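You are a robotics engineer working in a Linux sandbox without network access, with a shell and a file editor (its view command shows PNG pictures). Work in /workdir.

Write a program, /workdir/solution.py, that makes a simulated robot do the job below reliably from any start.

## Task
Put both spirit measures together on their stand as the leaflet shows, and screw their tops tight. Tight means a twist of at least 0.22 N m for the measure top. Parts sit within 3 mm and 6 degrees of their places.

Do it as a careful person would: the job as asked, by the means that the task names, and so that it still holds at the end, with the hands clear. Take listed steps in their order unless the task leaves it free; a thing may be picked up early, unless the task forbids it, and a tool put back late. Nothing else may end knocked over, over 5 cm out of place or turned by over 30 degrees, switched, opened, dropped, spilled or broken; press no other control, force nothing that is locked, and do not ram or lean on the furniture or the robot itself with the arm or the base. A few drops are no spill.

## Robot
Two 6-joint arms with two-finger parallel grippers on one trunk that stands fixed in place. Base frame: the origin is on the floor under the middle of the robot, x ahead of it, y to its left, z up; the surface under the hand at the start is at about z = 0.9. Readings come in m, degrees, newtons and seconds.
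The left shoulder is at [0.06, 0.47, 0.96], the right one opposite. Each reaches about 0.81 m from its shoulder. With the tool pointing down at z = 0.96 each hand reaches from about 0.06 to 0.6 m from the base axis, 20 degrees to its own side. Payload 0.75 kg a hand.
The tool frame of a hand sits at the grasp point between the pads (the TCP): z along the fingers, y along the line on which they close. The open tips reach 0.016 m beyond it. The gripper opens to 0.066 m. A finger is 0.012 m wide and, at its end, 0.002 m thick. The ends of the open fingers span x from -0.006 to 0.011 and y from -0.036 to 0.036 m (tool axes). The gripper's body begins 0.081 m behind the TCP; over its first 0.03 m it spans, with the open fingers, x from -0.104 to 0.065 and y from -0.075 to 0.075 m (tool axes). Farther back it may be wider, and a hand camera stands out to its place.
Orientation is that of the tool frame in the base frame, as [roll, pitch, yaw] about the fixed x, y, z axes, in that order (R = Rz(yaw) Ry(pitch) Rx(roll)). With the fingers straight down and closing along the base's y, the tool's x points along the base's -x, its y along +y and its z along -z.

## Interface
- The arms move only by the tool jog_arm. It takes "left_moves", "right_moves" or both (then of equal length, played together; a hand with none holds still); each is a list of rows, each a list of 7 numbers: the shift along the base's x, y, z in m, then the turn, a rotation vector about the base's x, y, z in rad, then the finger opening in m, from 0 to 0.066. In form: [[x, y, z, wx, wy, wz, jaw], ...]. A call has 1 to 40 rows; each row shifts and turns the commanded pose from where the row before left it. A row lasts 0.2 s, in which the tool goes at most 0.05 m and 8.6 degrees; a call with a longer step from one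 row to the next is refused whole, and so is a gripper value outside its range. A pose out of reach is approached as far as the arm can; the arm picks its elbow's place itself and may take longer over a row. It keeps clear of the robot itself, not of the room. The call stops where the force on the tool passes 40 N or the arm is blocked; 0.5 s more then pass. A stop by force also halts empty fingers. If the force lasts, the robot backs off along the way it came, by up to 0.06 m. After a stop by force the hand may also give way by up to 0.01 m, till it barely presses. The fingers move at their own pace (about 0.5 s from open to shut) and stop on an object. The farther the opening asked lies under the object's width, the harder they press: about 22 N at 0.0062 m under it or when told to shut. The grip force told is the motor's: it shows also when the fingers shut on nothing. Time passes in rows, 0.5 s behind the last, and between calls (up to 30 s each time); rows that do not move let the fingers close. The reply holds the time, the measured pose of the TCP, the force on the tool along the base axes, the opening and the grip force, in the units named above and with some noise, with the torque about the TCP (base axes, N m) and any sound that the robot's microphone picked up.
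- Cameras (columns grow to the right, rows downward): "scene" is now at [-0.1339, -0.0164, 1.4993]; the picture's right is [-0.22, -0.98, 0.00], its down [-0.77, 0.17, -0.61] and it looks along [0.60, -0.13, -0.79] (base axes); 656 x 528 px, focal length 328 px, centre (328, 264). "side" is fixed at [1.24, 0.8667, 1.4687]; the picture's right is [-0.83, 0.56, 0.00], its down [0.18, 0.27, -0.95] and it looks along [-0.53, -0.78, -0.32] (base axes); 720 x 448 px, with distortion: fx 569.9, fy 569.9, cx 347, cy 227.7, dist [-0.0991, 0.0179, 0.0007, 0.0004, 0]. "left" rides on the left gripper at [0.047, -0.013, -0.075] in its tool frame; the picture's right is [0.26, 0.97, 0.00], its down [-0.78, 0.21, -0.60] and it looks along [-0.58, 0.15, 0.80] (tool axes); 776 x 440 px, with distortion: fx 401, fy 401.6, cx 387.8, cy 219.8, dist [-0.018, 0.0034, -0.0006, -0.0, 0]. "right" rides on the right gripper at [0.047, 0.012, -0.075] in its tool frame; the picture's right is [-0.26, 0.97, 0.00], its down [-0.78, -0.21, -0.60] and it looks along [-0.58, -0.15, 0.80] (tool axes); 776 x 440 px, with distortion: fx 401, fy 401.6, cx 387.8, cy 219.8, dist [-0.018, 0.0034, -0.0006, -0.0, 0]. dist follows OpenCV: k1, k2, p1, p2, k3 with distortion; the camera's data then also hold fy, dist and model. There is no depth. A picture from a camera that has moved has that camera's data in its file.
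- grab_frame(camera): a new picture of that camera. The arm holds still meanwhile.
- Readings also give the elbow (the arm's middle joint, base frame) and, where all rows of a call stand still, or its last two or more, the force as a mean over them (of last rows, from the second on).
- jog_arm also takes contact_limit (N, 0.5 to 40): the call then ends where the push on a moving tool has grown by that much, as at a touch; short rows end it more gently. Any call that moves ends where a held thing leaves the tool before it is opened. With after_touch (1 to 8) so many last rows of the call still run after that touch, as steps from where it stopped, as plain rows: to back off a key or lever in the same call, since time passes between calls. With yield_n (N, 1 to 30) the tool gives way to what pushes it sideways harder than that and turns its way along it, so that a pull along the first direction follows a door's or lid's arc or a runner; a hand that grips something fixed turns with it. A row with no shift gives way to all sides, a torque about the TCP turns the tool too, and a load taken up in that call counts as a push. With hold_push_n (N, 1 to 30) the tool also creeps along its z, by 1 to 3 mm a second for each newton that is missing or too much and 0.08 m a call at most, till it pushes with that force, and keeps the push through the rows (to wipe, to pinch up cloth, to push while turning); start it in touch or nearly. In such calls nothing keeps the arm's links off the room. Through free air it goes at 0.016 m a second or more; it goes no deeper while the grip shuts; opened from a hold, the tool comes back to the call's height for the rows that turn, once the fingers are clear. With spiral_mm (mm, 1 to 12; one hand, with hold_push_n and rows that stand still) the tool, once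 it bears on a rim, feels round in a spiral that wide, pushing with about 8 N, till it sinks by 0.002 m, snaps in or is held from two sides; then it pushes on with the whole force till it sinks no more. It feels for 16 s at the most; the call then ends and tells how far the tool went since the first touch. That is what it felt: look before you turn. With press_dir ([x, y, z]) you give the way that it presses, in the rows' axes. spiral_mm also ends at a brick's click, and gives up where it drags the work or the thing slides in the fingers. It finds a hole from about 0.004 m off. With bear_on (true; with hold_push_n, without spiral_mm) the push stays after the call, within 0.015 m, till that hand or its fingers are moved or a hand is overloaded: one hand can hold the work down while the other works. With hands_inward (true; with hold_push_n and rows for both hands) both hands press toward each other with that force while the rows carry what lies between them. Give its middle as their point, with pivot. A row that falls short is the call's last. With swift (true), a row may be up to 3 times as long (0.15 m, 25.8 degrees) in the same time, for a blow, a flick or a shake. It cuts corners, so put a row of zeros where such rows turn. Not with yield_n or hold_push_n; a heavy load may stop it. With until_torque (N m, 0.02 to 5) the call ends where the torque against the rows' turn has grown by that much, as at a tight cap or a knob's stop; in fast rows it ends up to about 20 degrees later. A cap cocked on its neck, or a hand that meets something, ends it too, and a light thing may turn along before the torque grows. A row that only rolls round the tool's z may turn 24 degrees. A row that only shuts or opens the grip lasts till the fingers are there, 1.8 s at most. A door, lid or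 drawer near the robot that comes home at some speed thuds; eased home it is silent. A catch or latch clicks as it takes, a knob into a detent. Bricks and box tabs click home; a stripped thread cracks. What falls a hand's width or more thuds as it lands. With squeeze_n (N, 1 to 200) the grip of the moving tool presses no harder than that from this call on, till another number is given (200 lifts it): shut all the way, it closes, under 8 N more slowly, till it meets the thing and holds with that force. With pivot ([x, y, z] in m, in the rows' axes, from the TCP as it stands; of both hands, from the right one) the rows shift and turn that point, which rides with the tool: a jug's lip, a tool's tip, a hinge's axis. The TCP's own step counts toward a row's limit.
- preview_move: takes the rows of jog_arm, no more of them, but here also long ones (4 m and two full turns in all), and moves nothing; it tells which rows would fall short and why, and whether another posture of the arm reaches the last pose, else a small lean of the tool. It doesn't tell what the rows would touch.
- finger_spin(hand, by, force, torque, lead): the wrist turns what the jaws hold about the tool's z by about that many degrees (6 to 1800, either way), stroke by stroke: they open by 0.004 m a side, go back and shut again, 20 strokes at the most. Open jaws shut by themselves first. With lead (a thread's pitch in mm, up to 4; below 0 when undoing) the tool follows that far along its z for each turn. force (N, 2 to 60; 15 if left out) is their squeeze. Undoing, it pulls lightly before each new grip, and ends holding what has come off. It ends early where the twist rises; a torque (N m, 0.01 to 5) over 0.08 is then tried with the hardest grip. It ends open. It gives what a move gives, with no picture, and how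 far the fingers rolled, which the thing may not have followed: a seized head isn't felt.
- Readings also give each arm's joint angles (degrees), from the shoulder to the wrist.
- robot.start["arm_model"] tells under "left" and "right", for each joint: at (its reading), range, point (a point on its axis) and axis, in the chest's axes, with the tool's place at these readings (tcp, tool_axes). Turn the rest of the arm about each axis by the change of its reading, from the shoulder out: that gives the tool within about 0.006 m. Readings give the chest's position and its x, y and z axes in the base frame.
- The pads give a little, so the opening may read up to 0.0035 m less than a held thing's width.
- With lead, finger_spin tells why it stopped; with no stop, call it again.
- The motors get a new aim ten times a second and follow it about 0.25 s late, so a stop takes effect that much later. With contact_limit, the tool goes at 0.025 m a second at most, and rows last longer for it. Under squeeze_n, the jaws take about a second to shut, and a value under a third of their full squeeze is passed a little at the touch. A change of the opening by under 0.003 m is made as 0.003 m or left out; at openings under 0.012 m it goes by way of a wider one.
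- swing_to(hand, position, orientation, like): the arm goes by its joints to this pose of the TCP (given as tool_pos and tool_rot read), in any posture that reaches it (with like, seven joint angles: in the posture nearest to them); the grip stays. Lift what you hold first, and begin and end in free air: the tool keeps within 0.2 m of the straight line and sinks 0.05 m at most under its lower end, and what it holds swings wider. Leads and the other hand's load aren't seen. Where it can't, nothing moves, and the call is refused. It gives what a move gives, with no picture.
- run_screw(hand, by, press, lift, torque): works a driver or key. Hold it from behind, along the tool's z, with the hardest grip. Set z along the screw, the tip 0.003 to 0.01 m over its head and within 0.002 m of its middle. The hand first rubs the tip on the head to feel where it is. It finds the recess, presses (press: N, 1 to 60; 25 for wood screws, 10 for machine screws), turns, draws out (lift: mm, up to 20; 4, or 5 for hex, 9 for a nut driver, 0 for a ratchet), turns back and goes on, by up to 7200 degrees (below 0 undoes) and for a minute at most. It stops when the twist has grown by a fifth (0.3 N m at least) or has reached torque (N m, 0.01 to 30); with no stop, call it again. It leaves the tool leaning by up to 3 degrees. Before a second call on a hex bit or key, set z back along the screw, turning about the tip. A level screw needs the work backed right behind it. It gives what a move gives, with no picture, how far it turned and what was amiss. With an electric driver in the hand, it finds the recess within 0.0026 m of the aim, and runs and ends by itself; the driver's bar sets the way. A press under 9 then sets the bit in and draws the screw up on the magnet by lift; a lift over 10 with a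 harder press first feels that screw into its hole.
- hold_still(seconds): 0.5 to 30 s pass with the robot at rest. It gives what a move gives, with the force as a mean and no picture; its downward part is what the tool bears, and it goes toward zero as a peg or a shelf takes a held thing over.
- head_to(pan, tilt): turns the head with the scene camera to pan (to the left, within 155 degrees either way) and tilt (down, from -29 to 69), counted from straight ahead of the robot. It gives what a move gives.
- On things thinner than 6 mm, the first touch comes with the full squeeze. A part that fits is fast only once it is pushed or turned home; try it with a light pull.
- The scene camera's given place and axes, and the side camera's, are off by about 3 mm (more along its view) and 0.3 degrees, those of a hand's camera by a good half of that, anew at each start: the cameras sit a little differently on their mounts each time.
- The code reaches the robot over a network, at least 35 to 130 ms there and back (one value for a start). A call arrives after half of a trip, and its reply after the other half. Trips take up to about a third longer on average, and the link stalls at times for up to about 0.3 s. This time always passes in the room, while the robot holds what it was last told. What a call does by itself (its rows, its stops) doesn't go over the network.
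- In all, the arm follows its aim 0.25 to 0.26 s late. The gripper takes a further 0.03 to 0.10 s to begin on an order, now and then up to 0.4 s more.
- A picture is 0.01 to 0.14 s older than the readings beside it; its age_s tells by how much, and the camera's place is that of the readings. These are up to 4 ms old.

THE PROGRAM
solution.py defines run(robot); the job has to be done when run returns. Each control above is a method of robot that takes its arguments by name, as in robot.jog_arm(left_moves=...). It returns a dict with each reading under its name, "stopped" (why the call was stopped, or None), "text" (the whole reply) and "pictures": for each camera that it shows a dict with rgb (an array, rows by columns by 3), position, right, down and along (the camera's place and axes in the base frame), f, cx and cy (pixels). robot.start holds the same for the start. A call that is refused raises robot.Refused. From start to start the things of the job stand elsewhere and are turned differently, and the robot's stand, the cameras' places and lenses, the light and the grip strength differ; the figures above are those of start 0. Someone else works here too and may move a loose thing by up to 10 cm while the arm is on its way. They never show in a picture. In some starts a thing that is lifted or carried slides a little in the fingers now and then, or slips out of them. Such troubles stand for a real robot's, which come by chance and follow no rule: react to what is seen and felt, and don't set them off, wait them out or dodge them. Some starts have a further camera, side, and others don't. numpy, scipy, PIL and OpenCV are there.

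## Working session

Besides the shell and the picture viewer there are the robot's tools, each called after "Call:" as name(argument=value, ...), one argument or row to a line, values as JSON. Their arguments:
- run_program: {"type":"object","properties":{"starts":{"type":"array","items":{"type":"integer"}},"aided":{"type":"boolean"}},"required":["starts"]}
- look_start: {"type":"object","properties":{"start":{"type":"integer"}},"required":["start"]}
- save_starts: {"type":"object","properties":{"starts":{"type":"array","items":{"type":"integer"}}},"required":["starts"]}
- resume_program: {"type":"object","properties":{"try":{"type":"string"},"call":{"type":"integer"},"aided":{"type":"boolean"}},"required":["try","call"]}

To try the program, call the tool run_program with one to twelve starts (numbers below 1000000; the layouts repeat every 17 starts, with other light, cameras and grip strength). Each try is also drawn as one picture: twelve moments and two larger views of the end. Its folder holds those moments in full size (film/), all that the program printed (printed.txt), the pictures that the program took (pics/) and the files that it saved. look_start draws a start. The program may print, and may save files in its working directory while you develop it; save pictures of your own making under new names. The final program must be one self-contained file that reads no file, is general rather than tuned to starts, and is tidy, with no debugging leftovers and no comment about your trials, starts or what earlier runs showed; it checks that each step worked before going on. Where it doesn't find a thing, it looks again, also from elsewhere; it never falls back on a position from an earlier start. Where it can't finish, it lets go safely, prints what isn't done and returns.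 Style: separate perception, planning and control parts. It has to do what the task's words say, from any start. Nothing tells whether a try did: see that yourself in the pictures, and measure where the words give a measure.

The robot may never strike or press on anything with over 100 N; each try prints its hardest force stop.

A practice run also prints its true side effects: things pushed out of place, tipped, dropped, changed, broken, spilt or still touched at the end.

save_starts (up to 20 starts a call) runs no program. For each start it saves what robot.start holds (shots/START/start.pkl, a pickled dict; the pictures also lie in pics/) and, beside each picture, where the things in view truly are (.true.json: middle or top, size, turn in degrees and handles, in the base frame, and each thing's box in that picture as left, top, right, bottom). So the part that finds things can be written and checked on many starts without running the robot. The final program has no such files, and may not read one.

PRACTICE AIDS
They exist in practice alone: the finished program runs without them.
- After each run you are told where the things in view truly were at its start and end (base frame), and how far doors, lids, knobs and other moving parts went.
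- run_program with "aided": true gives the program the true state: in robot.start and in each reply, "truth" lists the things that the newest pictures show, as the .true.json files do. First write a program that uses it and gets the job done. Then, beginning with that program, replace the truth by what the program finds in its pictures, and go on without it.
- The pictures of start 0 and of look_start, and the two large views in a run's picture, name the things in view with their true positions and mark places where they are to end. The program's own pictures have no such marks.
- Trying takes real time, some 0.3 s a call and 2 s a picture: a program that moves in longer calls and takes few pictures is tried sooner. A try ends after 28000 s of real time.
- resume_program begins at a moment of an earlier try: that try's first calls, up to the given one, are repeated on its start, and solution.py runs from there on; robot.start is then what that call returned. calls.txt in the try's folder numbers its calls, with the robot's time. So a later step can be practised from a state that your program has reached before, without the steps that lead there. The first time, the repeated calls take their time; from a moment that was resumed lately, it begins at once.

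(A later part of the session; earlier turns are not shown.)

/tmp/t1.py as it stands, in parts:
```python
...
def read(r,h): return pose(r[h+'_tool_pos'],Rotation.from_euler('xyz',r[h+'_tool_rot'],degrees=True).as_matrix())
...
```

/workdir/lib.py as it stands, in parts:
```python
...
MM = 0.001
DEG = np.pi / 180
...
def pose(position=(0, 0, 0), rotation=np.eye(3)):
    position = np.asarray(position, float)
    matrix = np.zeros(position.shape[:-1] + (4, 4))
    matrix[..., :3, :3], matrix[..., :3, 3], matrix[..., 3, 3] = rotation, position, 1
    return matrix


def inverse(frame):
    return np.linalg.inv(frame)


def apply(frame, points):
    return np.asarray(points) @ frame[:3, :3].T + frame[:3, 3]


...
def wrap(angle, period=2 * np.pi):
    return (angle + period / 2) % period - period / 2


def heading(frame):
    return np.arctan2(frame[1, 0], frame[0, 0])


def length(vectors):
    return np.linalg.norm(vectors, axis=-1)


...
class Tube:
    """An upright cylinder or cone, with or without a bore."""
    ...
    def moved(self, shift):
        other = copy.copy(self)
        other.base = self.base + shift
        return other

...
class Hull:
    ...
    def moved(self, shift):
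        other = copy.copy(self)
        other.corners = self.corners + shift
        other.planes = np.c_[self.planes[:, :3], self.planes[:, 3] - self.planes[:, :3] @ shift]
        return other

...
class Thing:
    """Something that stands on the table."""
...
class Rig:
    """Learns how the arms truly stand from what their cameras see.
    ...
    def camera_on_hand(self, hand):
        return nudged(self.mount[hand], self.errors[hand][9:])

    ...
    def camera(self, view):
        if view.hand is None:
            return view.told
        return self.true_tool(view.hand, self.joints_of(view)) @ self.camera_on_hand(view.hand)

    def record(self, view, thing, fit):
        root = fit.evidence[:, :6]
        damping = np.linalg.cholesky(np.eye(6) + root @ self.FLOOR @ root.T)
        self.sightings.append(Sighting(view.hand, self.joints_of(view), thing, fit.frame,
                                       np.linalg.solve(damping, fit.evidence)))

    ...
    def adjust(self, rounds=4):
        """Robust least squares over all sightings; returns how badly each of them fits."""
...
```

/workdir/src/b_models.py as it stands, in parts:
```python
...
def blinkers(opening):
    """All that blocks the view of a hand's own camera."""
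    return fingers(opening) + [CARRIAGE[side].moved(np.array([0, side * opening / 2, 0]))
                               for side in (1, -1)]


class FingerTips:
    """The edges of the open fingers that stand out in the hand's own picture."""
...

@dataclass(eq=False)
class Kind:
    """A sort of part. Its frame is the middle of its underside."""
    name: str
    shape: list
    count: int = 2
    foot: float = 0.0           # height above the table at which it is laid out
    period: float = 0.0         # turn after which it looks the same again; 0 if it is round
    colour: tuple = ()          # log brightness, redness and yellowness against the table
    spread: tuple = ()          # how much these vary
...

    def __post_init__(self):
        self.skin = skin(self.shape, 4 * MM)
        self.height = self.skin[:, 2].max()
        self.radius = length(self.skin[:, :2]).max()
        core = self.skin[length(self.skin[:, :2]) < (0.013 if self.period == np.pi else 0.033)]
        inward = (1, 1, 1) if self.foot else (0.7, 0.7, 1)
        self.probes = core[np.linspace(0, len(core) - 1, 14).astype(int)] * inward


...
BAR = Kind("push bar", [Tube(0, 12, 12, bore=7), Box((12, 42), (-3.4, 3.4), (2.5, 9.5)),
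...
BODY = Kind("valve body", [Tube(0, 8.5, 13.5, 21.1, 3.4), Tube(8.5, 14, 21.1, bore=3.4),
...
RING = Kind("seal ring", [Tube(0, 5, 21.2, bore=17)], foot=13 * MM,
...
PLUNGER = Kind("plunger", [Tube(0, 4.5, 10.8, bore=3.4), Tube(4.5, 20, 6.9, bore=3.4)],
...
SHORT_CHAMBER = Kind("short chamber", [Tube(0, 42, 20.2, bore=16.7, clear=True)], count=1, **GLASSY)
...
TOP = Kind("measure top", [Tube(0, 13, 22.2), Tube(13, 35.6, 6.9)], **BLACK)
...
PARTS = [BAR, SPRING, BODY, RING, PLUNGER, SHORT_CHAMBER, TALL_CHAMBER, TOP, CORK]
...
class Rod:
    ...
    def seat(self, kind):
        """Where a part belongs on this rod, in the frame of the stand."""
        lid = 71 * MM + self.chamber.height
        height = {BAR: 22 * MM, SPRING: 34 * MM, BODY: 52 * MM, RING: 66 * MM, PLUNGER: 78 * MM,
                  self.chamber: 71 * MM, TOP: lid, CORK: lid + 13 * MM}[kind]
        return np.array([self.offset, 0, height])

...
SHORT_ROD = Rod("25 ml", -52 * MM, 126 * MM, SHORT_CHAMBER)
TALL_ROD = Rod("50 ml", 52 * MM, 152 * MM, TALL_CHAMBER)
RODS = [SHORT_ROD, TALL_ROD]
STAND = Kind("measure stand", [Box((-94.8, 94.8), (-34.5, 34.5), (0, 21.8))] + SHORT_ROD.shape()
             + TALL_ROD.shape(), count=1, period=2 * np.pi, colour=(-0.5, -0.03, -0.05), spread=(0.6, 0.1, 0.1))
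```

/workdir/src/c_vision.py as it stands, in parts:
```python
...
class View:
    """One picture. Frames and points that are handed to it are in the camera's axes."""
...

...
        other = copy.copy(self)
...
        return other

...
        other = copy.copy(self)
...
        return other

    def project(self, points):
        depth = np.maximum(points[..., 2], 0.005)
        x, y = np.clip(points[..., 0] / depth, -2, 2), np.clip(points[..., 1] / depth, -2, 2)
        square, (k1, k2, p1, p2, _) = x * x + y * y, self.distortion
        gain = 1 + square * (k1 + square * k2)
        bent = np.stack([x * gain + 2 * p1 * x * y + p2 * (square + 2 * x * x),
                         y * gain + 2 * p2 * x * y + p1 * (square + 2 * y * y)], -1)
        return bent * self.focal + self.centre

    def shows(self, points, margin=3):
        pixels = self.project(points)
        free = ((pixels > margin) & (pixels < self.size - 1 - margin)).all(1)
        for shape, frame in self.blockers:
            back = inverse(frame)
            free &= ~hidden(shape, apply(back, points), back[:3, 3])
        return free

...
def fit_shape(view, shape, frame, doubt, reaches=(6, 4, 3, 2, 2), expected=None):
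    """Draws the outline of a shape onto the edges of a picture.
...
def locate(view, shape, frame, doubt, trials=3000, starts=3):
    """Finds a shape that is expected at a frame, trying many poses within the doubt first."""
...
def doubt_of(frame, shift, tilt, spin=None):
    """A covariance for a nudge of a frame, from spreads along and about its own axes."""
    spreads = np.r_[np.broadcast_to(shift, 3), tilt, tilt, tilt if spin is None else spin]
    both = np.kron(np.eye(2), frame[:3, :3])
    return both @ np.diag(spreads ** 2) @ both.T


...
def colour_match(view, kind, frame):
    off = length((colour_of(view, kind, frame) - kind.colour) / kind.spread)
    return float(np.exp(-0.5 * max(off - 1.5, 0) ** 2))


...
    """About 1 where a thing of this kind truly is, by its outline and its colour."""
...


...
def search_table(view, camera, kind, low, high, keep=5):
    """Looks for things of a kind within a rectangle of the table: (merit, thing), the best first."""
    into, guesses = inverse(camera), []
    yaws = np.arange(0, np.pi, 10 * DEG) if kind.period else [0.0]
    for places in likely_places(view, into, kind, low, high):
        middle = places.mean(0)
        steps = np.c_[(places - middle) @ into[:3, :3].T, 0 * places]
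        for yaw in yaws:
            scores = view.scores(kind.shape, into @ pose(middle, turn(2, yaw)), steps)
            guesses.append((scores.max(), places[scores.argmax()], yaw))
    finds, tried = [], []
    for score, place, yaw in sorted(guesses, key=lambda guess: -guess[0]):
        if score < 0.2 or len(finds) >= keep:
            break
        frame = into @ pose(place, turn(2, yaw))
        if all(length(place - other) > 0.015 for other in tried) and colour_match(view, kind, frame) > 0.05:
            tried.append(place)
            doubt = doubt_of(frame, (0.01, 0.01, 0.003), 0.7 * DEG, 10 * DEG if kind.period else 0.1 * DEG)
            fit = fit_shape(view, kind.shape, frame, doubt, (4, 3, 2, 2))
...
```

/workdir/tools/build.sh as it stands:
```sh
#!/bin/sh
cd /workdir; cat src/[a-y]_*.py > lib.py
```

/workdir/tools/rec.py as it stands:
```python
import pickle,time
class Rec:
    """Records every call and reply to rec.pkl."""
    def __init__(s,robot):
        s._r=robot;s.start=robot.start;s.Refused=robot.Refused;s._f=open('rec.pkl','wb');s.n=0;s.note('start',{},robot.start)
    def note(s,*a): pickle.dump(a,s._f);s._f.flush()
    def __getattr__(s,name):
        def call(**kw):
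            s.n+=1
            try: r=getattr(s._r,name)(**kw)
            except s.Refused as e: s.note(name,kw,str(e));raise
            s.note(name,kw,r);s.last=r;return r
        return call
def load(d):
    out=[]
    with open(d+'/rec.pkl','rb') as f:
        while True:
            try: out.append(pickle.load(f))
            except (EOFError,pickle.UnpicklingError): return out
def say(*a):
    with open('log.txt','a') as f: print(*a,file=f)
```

```bash
cd /workdir; python - <<'EOF'
s=open('src/b_models.py').read()
s=s.replace("""    spread: tuple = ()          # how much these vary
""","""    spread: tuple = ()          # how much these vary
    contrast: float = 0.75      # share of its outline that shows as edges
""")
s=s.replace("spread=(0.12, 0.018, 0.022))","spread=(0.12, 0.018, 0.022), contrast=0.55)")
s=s.replace("period=np.pi, **BLACK)","period=np.pi, contrast=0.7, **BLACK)")
s=s.replace("colour=(-0.52, -0.01, -0.01), spread=(0.14, 0.018, 0.018))","colour=(-0.48, -0.01, -0.01), spread=(0.14, 0.015, 0.014), contrast=0.7)")
s=s.replace("colour=(-0.36, 0.0, 0.025), spread=(0.14, 0.015, 0.018))","colour=(-0.32, 0.0, 0.022), spread=(0.14, 0.015, 0.014), contrast=0.8)")
s=s.replace("spread=(0.2, 0.22, 0.16))","spread=(0.2, 0.22, 0.16), contrast=0.85)")
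s=s.replace("colour=(-0.82, 0.24, 0.44), spread=(0.18, 0.05, 0.08))","colour=(-0.78, 0.23, 0.41), spread=(0.18, 0.05, 0.08), contrast=0.85)")
s=s.replace("colour=(-1.4, 0.025, 0.055), spread=(0.2,","colour=(-1.33, 0.025, 0.055), spread=(0.22,")
open('src/b_models.py','w').write(s)
s=open('src/c_vision.py').read()
s=s.replace("""@dataclass
class Find:
    kind: Kind
    fit: Fit
    merit: float
""","""def merit_of(view, kind, fit):
    \"\"\"About 1 where a thing of this kind truly is, by its outline and its colour.\"\"\"
    return fit.support / kind.contrast * colour_match(view, kind, fit.frame)
""")
s=s.replace("""            finds.append(Find(kind, fit, fit.support * colour_match(view, kind, fit.frame)))
    return sorted(finds, key=lambda find: -find.merit)""","""            finds.append((merit_of(view, kind, fit), Thing(kind, place_of(camera @ fit.frame))))
    return sorted(finds, key=lambda find: -find[0])""")
s=s.replace("that stand within a rectangle of the table; the best come first.","within a rectangle of the table: (merit, thing), the best first.")
open('src/c_vision.py','w').write(s)
s=open('src/d_world.py').read()
s=s.replace("    merits: list = field(default_factory=list)\n","")
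open('src/d_world.py','w').write(s)
EOF
cat > src/d_world2.py <<'EOF'
def place_of(frame):
    return np.r_[frame[:2, 3], heading(frame)]


class Bench:
    """What is known about the table: the stand, the parts on its rods, and the loose parts."""

    def __init__(self, rig):
        self.rig = rig
        self.stand = None
        self.loose = []
        self.stacks = {rod: [] for rod in RODS}

    def seen_from(self, view, frame):
        return inverse(self.rig.camera(view)) @ frame

    def stacked(self):
        """The shape of the parts on the rods, in the frame of the stand."""
        return [solid for rod in RODS for kind in self.stacks[rod] for solid in moved(kind.shape, rod.seat(kind))]

    def behind_stand(self, view):
        """The view, with the stand and its parts counted among what blocks it."""
        return view.behind(STAND.shape + self.stacked(), self.seen_from(view, self.stand.frame))

    def find_stand(self, view):
        finds = search_table(view, view.told, STAND, (0.2, -0.35), (0.75, 0.35), keep=3)
        if finds and finds[0][0] > 0.7:
            self.stand = finds[0][1]
        return self.stand is not None

    def learn_fingers(self, view):
        """Sights the hand's own fingers, which tells how the camera sits on it."""
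        frame = inverse(self.rig.camera_on_hand(view.hand))
        fit = locate(view.unblocked(), [FingerTips(view.opening)], frame, doubt_of(frame, 2 * MM, 0.004))
        if fit.support > 0.7:
            self.rig.record(view, None, fit)
            self.rig.adjust()

    def learn_arm(self, view):
        """Sights the stand with an arm whose errors may still be large."""
        frame = self.seen_from(view, self.stand.frame)
        swing = np.vstack([np.cross(np.eye(3), frame[:3, 3] + (0, 0, 0.08)).T, np.eye(3)])
        known = any(s.hand == view.hand and s.thing for s in self.rig.sightings)
        doubt = swing @ swing.T * (0.02 if known else 0.035) ** 2 + doubt_of(frame, 0.005, 0.003, 0.02)
        fit = locate(view, STAND.shape, frame, doubt, trials=12000)
        if fit.support > 0.6:
            self.rig.record(view, self.stand, fit)
            self.rig.adjust(6)
        return fit.support > 0.6

    def face_stand(self, views):
        """Settles which of the rods is the tall one; tells whether the stand had to be turned round."""
        tip = [Tube(SHORT_ROD.top / MM + 3, TALL_ROD.top / MM, 3)]
        lead = 0
        for view in views:
            for side in (1, -1):
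                frame = self.seen_from(view, self.stand.frame @ pose((side * TALL_ROD.offset, 0, 0)))
                fit = fit_shape(view, tip, frame, doubt_of(frame, 0.5 * MM, 0.005), (4, 3, 2))
                lead += side * (fit.support - 0.4) * (fit.share > 0.6)
        self.stand.place[2] += np.pi * (lead < 0)
        return lead < 0

    def sight(self, view, thing, spread):
        """Fits a loose thing near its known place; returns the merit and the fit."""
        frame = self.seen_from(view, thing.frame)
        spin = 4 * DEG if thing.kind.period else 0.1 * DEG
        doubt = doubt_of(frame, (spread, spread, 1.5 * MM), 0.5 * DEG, spin)
        fit = locate(view, thing.kind.shape, frame, doubt, trials=500, starts=1)
        return merit_of(view, thing.kind, fit), fit

    def missing(self, kind):
        known = [thing.kind for thing in self.loose] + sum(self.stacks.values(), [])
        return kind.count - known.count(kind)

    def discover(self, views, low, high):
        """Adds the parts that are missing and that the views agree on."""
        views = [self.behind_stand(view) for view in views]
        finds = [find for view in views for kind in PARTS if self.missing(kind)
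                 for find in search_table(view, self.rig.camera(view), kind, low, high) if find[0] > 0.55]
        rated = []
        for _, thing in sorted(finds, key=lambda find: -find[0]):
            if not any(other.kind is thing.kind and length(other.place[:2] - thing.place[:2]) < 0.012
                       for _, other, _ in rated):
                rated.append(self._rate(views, thing))
        for rating, thing, looks in sorted(rated, key=lambda entry: -entry[0]):
            room = all(length(other.place[:2] - thing.place[:2]) > min(other.kind.radius, 0.02) + 0.012
                       for other in self.loose)
            if rating > 0.62 and room and self.missing(thing.kind):
                self.loose.append(thing)
                for view, merit, fit in looks:
                    if merit > 0.7:
                        self.rig.record(view, thing, fit)
        self.rig.adjust(5)
        return rated

    def _rate(self, views, thing):
        looks = []
        for view in views:
            frame = self.seen_from(view, thing.frame)
            if length(frame[:3, 3]) < 0.55 and view.shows(apply(frame, thing.kind.skin)).mean() > 0.6:
                looks.append((view, *self.sight(view, thing, 3 * MM)))
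        merits = np.array([merit for _, merit, _ in looks] + [0.4])
        weights = np.array([fit.share * 0.3 / length(fit.frame[:3, 3]) for _, _, fit in looks] + [0.25])
        return np.average(merits, weights=weights), thing, looks


EOF
python - <<'EOF'
s=open('/workdir/src/c_vision.py').read()
s=s.replace("""    def project(self, points):""","""    def behind(self, shape, frame):
        other = copy.copy(self)
        other.blockers = self.blockers + [(shape, frame)]
        return other

    def unblocked(self):
        other = copy.copy(self)
        other.blockers = []
        return other

    def project(self, points):""")
open('/workdir/src/c_vision.py','w').write(s)
EOF
tools/build.sh
cat > /tmp/t5.py <<'EOF'
import sys; sys.path[:0]=['/workdir','/workdir/tools']
from rec import load
from lib import *
import time,pickle
np.set_printoptions(precision=1,suppress=True,linewidth=200)
for s in sys.argv[1:]:
    R=load(f'runs/013_start{s}');rig=Rig(R[0][2]);b=Bench(rig);G=[(kw['camera'],r) for n,kw,r in R if n=='grab_frame']
    truth=list({(t['name'],tuple(t['centre'])):t for c,r in G for t in r['truth']}.values());st=[t for t in truth if 'stand' in t['name']][0]
    t0=time.time();b.find_stand(View(G[0][1]['pictures']['scene']));t1=time.time()
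    V=[View(r['pictures'][c],c,.066) for c,r in G[1:]]
    for again in (0,1):
        for i in (0,1,6,7):
            v=V[i];b.learn_fingers(v);v.blockers=[(blinkers(.066),inverse(rig.camera_on_hand(v.hand)))];b.learn_arm(v)
        if not b.face_stand([V[i] for i in (0,1,6,7)]): break
        rig.sightings=[]
    for v in V: v.blockers=[(blinkers(.066),inverse(rig.camera_on_hand(v.hand)))]
    t2=time.time();rated=b.discover(V,(b.stand.place[0]-.2,-.78),(b.stand.place[0]+.2,.6))
    A=[];B=[];bad=[]
    for t in b.loose+[b.stand]:
        d=[length(t.place[:2]-x['centre'][:2]) for x in truth];x=truth[np.argmin(d)]
        if min(d)<.025 and x['name']==t.kind.name: A.append(t.place[:2]);B.append(x['centre'][:2])
        else: bad.append((t.kind.name,t.place[:2].round(2).tolist()))
    A=np.array(A);B=np.array(B);Rr=Rotation.align_vectors(np.c_[B-B.mean(0),0*B[:,0]],np.c_[A-A.mean(0),0*B[:,0]])[0];e=length(Rr.apply(np.c_[A-A.mean(0),0*B[:,0]])[:,:2]-B+B.mean(0))*1000
    acc=sorted((round(r,2),t.kind.name) for r,t,l in rated if t in b.loose)[:2];rej=sorted((round(r,2),t.kind.name,round(min(length(t.place[:2]-o.place[:2]) for o in b.loose),2)) for r,t,l in rated if t not in b.loose)[-2:]
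    print(s,again,f'{wrap(b.stand.place[2]-st["yaw"]*DEG)/DEG:.1f}',len(b.loose),bad,f'err {np.median(e):.1f} {e.max():.1f}',*[f'{a[0]} {a[1]}' for a in acc],'| rej',*[f'{a[0]} {a[1]} {a[2]}' for a in rej],f'{t1-t0:.0f} {t2-t1:.0f} {time.time()-t2:.0f}s',np.percentile(rig.adjust(),[50,90]))
    pickle.dump((rig.errors,b.stand.place,[(t.kind.name,t.place) for t in b.loose]),open(f'view/lay{s}.pkl','wb'))
EOF
export OMP_NUM_THREADS=1; python /tmp/t5.py 0 1 2 3 4 5 > /tmp/o1 & python /tmp/t5.py 6 7 8 9 10 11; wait; cat /tmp/o1
```

```text
6 1 0.4 15 [('measure top', [0.31, -0.41])] err 1.1 2.6 0.67 spring 0.76 measure top | rej 0.76 valve body 0.02 0.87 cork collar 0.0 9 3 40s [3.1 5.1]
7 1 0.3 15 [('measure top', [0.31, -0.17])] err 1.0 1.9 0.82 plunger 0.83 plunger | rej 0.85 spring 0.02 0.85 valve body 0.01 7 3 39s [3. 5.]
8 0 0.7 16 [('measure top', [0.35, -0.44])] err 0.8 3.4 0.63 tall chamber 0.73 short chamber | rej 0.63 measure top 0.02 0.66 short chamber 0.0 8 1 35s [3.5 5.7]
9 1 0.5 16 [('measure top', [0.38, -0.48])] err 0.6 1.3 0.75 cork collar 0.85 valve body | rej 0.66 measure top 0.02 0.7 short chamber 0.01 8 3 42s [2.9 6. ]
10 1 0.2 16 [('measure top', [0.33, -0.52])] err 0.6 1.4 0.86 measure top 0.89 push bar | rej 0.67 measure top 0.01 0.68 measure top 0.02 7 3 42s [3.2 5.3]
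11 1 -0.1 16 [('measure top', [0.39, -0.19])] err 0.7 2.1 0.71 valve body 0.73 tall chamber | rej 0.61 tall chamber 0.01 0.62 measure top 0.02 7 2 41s [3.  4.7]
0 1 -0.1 16 [('measure top', [0.45, -0.68])] err 0.8 4.8 0.79 measure top 0.85 valve body | rej 0.85 valve body 0.0 0.87 spring 0.01 8 3 40s [2.6 7.6]
1 1 1.2 16 [('measure top', [0.45, -0.51])] err 0.7 1.2 0.87 seal ring 0.88 plunger | rej 0.69 valve body 0.01 0.85 tall chamber 0.01 8 3 43s [3.  5.4]
2 1 -0.7 16 [('measure top', [0.39, -0.56])] err 0.8 1.9 0.71 spring 0.73 push bar | rej 0.71 measure top 0.01 0.72 measure top 0.01 8 2 42s [2.8 4.6]
3 1 -0.8 16 [('measure top', [0.56, -0.1])] err 1.1 1.8 0.74 valve body 0.78 measure top | rej 0.68 short chamber 0.0 0.71 measure top 0.02 7 2 45s [3.5 5.8]
4 0 0.2 16 [('measure top', [0.35, -0.57])] err 0.7 1.5 0.87 measure top 0.89 plunger | rej 0.63 short chamber 0.01 0.64 measure top 0.02 8 1 42s [2.7 5.6]
5 1 -0.2 15 [] err 0.7 1.9 0.73 valve body 0.74 valve body | rej 0.6 measure top 0.01 0.62 measure top 0.02 7 2 44s [3.1 5.7]
```

```bash
cd /workdir; ls; wc -l src/*; cat tools/build.sh; cat src/a_geometry.py src/b_models.py
```

```text
__pycache__
lib.py
pics
runs
shots
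solution.py
src
start0
tools
view
  235 src/a_geometry.py
  107 src/b_models.py
  253 src/c_vision.py
  109 src/d_world.py
  106 src/d_world2.py
   54 src/e_plan.py
   87 src/f_arm.py
  951 total
#!/bin/sh
cd /workdir; cat src/[a-y]_*.py > lib.py
"""Assembles two spirit measures on their stand, in the order of the leaflet.

The file has five parts: geometry, models, perception, planning and control.
Lengths are in metres and angles in radians; shapes are written down in millimetres.
"""
import copy
from dataclasses import dataclass, field
from functools import cached_property

import cv2
import numpy as np
from scipy.spatial import ConvexHull
from scipy.spatial.transform import Rotation

# ======================================================================================
# Geometry
# ======================================================================================

MM = 0.001
DEG = np.pi / 180
TABLE = 0.9
HANDS = ("left", "right")
SHOULDER = {"left": np.array([0.06, 0.47, 0.96]), "right": np.array([0.06, -0.47, 0.96])}
UPPER_ARM, FOREARM, WRIST_TO_TCP = 0.30594, 0.3, 0.2


def turn(axis, angle):
    """Rotation matrices about the x, y or z axis (0, 1, 2)."""
    i, j = (axis + 1) % 3, (axis + 2) % 3
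    matrix = np.zeros(np.shape(angle) + (3, 3))
    matrix[..., axis, axis] = 1
    matrix[..., i, i] = matrix[..., j, j] = np.cos(angle)
    matrix[..., j, i] = np.sin(angle)
    matrix[..., i, j] = -matrix[..., j, i]
    return matrix


def pose(position=(0, 0, 0), rotation=np.eye(3)):
    position = np.asarray(position, float)
    matrix = np.zeros(position.shape[:-1] + (4, 4))
    matrix[..., :3, :3], matrix[..., :3, 3], matrix[..., 3, 3] = rotation, position, 1
    return matrix


def inverse(frame):
    return np.linalg.inv(frame)


def apply(frame, points):
    return np.asarray(points) @ frame[:3, :3].T + frame[:3, 3]


def shifted(frame, shift):
    return pose(frame[:3, 3] + shift, frame[:3, :3])


def raised(frame, height):
    return shifted(frame, (0, 0, height))


def nudged(frame, step):
    """The frame shifted by step[:3] and turned about its own origin by step[3:]."""
    rotation = Rotation.from_rotvec(step[..., 3:]).as_matrix()
    return pose(frame[..., :3, 3] + step[..., :3], rotation @ frame[..., :3, :3])


def difference(start, end):
    """The step that nudges one frame into another."""
    rotation = end[..., :3, :3] @ np.swapaxes(start[..., :3, :3], -1, -2)
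    return np.concatenate([end[..., :3, 3] - start[..., :3, 3],
                           Rotation.from_matrix(rotation).as_rotvec()], -1)


def wrap(angle, period=2 * np.pi):
    return (angle + period / 2) % period - period / 2


def heading(frame):
    return np.arctan2(frame[1, 0], frame[0, 0])


def length(vectors):
    return np.linalg.norm(vectors, axis=-1)


def forward_kinematics(shoulder, joints):
    q = np.moveaxis(joints, -1, 0)
    upper = turn(2, q[0]) @ turn(1, q[1])
    lower = upper @ turn(1, q[2])
    tool = lower @ turn(2, q[3]) @ turn(1, q[4]) @ turn(2, q[5])
    return pose(shoulder + UPPER_ARM * upper[..., 2] + FOREARM * lower[..., 2]
                + WRIST_TO_TCP * tool[..., 2], tool)


def inverse_kinematics(shoulder, tool):
    """Joint angles with the elbow up; beyond its reach the arm comes out stretched."""
    x, y, z = np.moveaxis(tool[..., :3, 3] - WRIST_TO_TCP * tool[..., :3, 2] - shoulder, -1, 0)
    cosine = (x * x + y * y + z * z - UPPER_ARM ** 2 - FOREARM ** 2) / (2 * UPPER_ARM * FOREARM)
    elbow, waist = np.arccos(np.clip(cosine, -1, 1)), np.arctan2(y, x)
    lift = np.arctan2(np.hypot(x, y), z) - np.arctan2(FOREARM * np.sin(elbow),
                                                      UPPER_ARM + FOREARM * np.cos(elbow))
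    wrist = np.swapaxes(turn(2, waist) @ turn(1, lift + elbow), -1, -2) @ tool[..., :3, :3]
    return np.stack([waist, lift, elbow, np.arctan2(wrist[..., 1, 2], wrist[..., 0, 2]),
                     np.arccos(np.clip(wrist[..., 2, 2], -1, 1)),
                     np.arctan2(wrist[..., 2, 1], -wrist[..., 2, 0])], -1)


def pointing(yaw, tilt=0.0):
    """Tool axes with the fingers down, their tips swung out by tilt in the direction yaw."""
    return turn(2, yaw) @ turn(1, np.pi - tilt)


class Tube:
    """An upright cylinder or cone, with or without a bore."""

    def __init__(self, low, high, radius, top_radius=None, bore=0.0, clear=False):
        self.base = np.array([0, 0, low * MM])
        self.height, self.bore, self.clear = (high - low) * MM, bore * MM, clear
        self.radius, self.top_radius = radius * MM, (top_radius or radius) * MM

    def moved(self, shift):
        other = copy.copy(self)
        other.base = self.base + shift
        return other

    def radius_at(self, z):
        return self.radius + (self.top_radius - self.radius) * z / self.height

    def _around(self, radius, z, angle):
        radius, z, angle = np.broadcast_arrays(radius, z, angle)
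        return self.base + np.stack([radius * np.cos(angle), radius * np.sin(angle), z], -1)

    def edges(self, eye, step):
        """Points on the rims and on the two flanks seen from the eye, with their directions."""
        points, tangents = [], []
        for radius, z in ((self.radius, 0), (self.top_radius, self.height), (self.bore, self.height)):
            angle = np.linspace(0, 2 * np.pi, int(np.ceil(2 * np.pi * radius / step)), endpoint=False)
            points.append(self._around(radius, z, angle))
            tangents.append(np.stack([-np.sin(angle), np.cos(angle), 0 * angle], -1))
        x, y, z = eye - self.base
        cosine = self.radius_at(z) / max(np.hypot(x, y), 1e-6)
        if abs(cosine) < 1:
            z = np.arange(step / 2, self.height, step)
            for angle in np.arctan2(y, x) + np.arccos(cosine) * np.array([1, -1]):
                points.append(self._around(self.radius_at(z), z, angle))
                tangents.append(self._around(self.radius_at(z + 1), z + 1, angle) - points[-1])
        return np.vstack(points), np.vstack(tangents)

    def hides(self, points, eye):
        start, way = points - self.base, eye - points
        rise = np.where(np.abs(way[:, 2]) < 1e-9, 1e-9, way[:, 2])
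        ends = np.stack([1e-5 - start[:, 2], self.height - 1e-5 - start[:, 2]]) / rise
        first, last = np.maximum(ends.min(0), 0.6 * MM / length(way)), np.minimum(ends.max(0), 1)
        nearest = -(start * way)[:, :2].sum(1) / np.maximum((way[:, :2] ** 2).sum(1), 1e-12)
        probes = start + np.stack([first, np.clip(nearest, first, last), last])[..., None] * way
        out = length(probes[..., :2])
        inside = (out < self.radius_at(probes[..., 2]) - 0.05 * MM).any(0)
        return inside & (first < last) & (out.max(0) > self.bore) & (not self.clear)

    def skin(self, step):
        angle = np.linspace(0, 2 * np.pi, max(6, int(2 * np.pi * self.radius / step)), endpoint=False)
        count = int(np.ceil(self.height / step))
        z = (np.arange(count)[:, None] + 0.5) * self.height / count
        return np.vstack([self._around(self.radius_at(z), z, angle).reshape(-1, 3),
                          self._around((self.top_radius + self.bore) / 2, self.height, angle)])

    def distance(self, points):
        local = points - self.base
        return np.maximum(length(local[:, :2]) - max(self.radius, self.top_radius),
                          np.abs(local[:, 2] - self.height / 2) - self.height / 2)


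class Hull:
    """A convex solid, given by its corners."""

    def __init__(self, corners):
        self.corners = np.array(corners) * MM
        self.planes = np.unique(ConvexHull(self.corners).equations.round(9), axis=0)

    def moved(self, shift):
        other = copy.copy(self)
        other.corners = self.corners + shift
        other.planes = np.c_[self.planes[:, :3], self.planes[:, 3] - self.planes[:, :3] @ shift]
        return other

    def hides(self, points, eye):
        way = eye - points
        out = points @ self.planes[:, :3].T + self.planes[:, 3] + 0.05 * MM
        rate = way @ self.planes[:, :3].T
        rate = np.where(np.abs(rate) < 1e-12, 1e-12, rate)
        first = np.where(rate < 0, -out / rate, 0).max(1)
        last = np.where(rate > 0, -out / rate, 1).min(1)
        return np.maximum(first, 0) < last

    def distance(self, points):
        return (points @ self.planes[:, :3].T + self.planes[:, 3]).max(1)


class Box(Hull):
    def __init__(self, xs, ys, zs):
        super().__init__([(x, y, z) for x in xs for y in ys for z in zs])

    def edges(self, eye, step):
        pairs = [(i, i + bit) for bit in (1, 2, 4) for i in range(8) if not i & bit]
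        return along_lines(self.corners[np.array(pairs)], step)

    def skin(self, step):
        low, high = self.corners[0], self.corners[7]
        axes = [np.linspace(a, b, int((b - a) / step) + 2) for a, b in zip(low, high)]
        points = np.stack(np.meshgrid(*axes), -1).reshape(-1, 3)
        return points[self.distance(points) > -1e-6]


def along_lines(lines, step):
    """Evenly spaced points on line segments, with their directions."""
    points, tangents = [], []
    for start, end in lines:
        count = int(length(end - start) / step) + 1
        points.append(start + (np.arange(count)[:, None] + 0.5) / count * (end - start))
        tangents.append(np.tile((end - start) / length(end - start), (count, 1)))
    return np.vstack(points), np.vstack(tangents)


def moved(shape, shift):
    return [solid.moved(np.asarray(shift, float)) for solid in shape]


def hidden(shape, points, eye):
    return np.any([solid.hides(points, eye) for solid in shape], 0)


def skin(shape, step):
    return np.vstack([solid.skin(step) for solid in shape])


# ======================================================================================
# Models of the gripper, the parts and the stand
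# ======================================================================================

FULL_OPENING = 0.066
TIP_LENGTH = 16 * MM
FINGER_CORNERS = [(-1.7, 0, 16), (7.9, 0, 16), (-1.7, 2.7, 16), (7.9, 2.7, 16), (-33, 4, -81),
                  (28, 4, -81), (-33, 43, -81), (28, 43, -81)]
CARRIAGE_CORNERS = [(-15, 12, -38), (20, 12, -38), (-15, 90, -38), (20, 90, -38),
                    (-15, 2, -81), (30, 2, -81), (-15, 90, -81), (30, 90, -81)]
FINGER = {side: Hull(np.multiply(FINGER_CORNERS, (1, side, 1))) for side in (1, -1)}
CARRIAGE = {side: Hull(np.multiply(CARRIAGE_CORNERS, (1, side, 1))) for side in (1, -1)}
GRIPPER_BODY = [Box((-104, 65), (-75, 75), (-150, -81)), Box((30, 68), (-32, 32), (-100, -66))]


def fingers(opening):
    return [FINGER[side].moved(np.array([0, side * opening / 2, 0])) for side in (1, -1)]


def blinkers(opening):
    """All that blocks the view of a hand's own camera."""
    return fingers(opening) + [CARRIAGE[side].moved(np.array([0, side * opening / 2, 0]))
                               for side in (1, -1)]


class FingerTips:
    """The edges of the open fingers that stand out in the hand's own picture."""

    CORNERS = np.array([(-16.36, 4.03, -26.1), (-1.66, -0.17, 15.87), (7.91, -0.17, 15.87),
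                        (7.91, 2.56, 15.87), (16.73, 20.2, -26.1)]) * MM

    def __init__(self, opening):
        sides = [(self.CORNERS + (0, opening / 2, 0)) * (1, side, 1) for side in (1, -1)]
        self.lines = [corners[[i, i + 1]] for corners in sides for i in (0, 1, 3)]

    def edges(self, eye, step):
        return along_lines(self.lines, step)

    def hides(self, points, eye):
        return np.zeros(len(points), bool)


@dataclass(eq=False)
class Kind:
    """A sort of part. Its frame is the middle of its underside."""
    name: str
    shape: list
    count: int = 2
    foot: float = 0.0           # height above the table at which it is laid out
    period: float = 0.0         # turn after which it looks the same again; 0 if it is round
    colour: tuple = ()          # log brightness, redness and yellowness against the table
    spread: tuple = ()          # how much these vary
    contrast: float = 0.75      # share of its outline that shows as edges

    def __post_init__(self):
        self.skin = skin(self.shape, 4 * MM)
        self.height = self.skin[:, 2].max()
        self.radius = length(self.skin[:, :2]).max()
        core = self.skin[length(self.skin[:, :2]) < (0.013 if self.period == np.pi else 0.033)]
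        inward = (1, 1, 1) if self.foot else (0.7, 0.7, 1)
        self.probes = core[np.linspace(0, len(core) - 1, 14).astype(int)] * inward


BLACK = dict(colour=(-1.33, 0.025, 0.055), spread=(0.22, 0.025, 0.035))
GLASSY = dict(colour=(-0.26, -0.07, -0.042), spread=(0.12, 0.018, 0.022), contrast=0.55)
BAR = Kind("push bar", [Tube(0, 12, 12, bore=7), Box((12, 42), (-3.4, 3.4), (2.5, 9.5)),
                        Box((-42, -12), (-3.4, 3.4), (2.5, 9.5))], period=np.pi, contrast=0.7, **BLACK)
SPRING = Kind("spring", [Tube(0, 18, 8.9, bore=7)], colour=(-0.48, -0.01, -0.01), spread=(0.14, 0.015, 0.014), contrast=0.7)
BODY = Kind("valve body", [Tube(0, 8.5, 13.5, 21.1, 3.4), Tube(8.5, 14, 21.1, bore=3.4),
                           Tube(14, 23, 16.4, bore=3.4), Tube(23, 26, 16.4, 14.5, 3.4)], **BLACK)
RING = Kind("seal ring", [Tube(0, 5, 21.2, bore=17)], foot=13 * MM,
            colour=(-0.97, 0.85, 0.5), spread=(0.2, 0.22, 0.16), contrast=0.85)
PLUNGER = Kind("plunger", [Tube(0, 4.5, 10.8, bore=3.4), Tube(4.5, 20, 6.9, bore=3.4)],
               colour=(-0.32, 0.0, 0.022), spread=(0.14, 0.015, 0.014), contrast=0.8)
SHORT_CHAMBER = Kind("short chamber", [Tube(0, 42, 20.2, bore=16.7, clear=True)], count=1, **GLASSY)
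TALL_CHAMBER = Kind("tall chamber", [Tube(0, 68, 20.2, bore=16.7, clear=True)], count=1, **GLASSY)
TOP = Kind("measure top", [Tube(0, 13, 22.2), Tube(13, 35.6, 6.9)], **BLACK)
CORK = Kind("cork collar", [Tube(0, 21, 12.4, 10.1, 7.2)], colour=(-0.78, 0.23, 0.41), spread=(0.18, 0.05, 0.08), contrast=0.85)
PARTS = [BAR, SPRING, BODY, RING, PLUNGER, SHORT_CHAMBER, TALL_CHAMBER, TOP, CORK]


@dataclass(eq=False)
class Rod:
    name: str
    offset: float               # from the middle of the stand, along its length
    top: float                  # height of its tip above the table
    chamber: Kind

    def seat(self, kind):
        """Where a part belongs on this rod, in the frame of the stand."""
        lid = 71 * MM + self.chamber.height
        height = {BAR: 22 * MM, SPRING: 34 * MM, BODY: 52 * MM, RING: 66 * MM, PLUNGER: 78 * MM,
                  self.chamber: 71 * MM, TOP: lid, CORK: lid + 13 * MM}[kind]
        return np.array([self.offset, 0, height])

    def shape(self):
        tip = self.top / MM
        return moved([Tube(22, 52, 6.5), Tube(52, tip - 0.3, 3)], (self.offset, 0, 0))


SHORT_ROD = Rod("25 ml", -52 * MM, 126 * MM, SHORT_CHAMBER)
TALL_ROD = Rod("50 ml", 52 * MM, 152 * MM, TALL_CHAMBER)
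RODS = [SHORT_ROD, TALL_ROD]
STAND = Kind("measure stand", [Box((-94.8, 94.8), (-34.5, 34.5), (0, 21.8))] + SHORT_ROD.shape()
             + TALL_ROD.shape(), count=1, period=2 * np.pi, colour=(-0.5, -0.03, -0.05), spread=(0.6, 0.1, 0.1))
```

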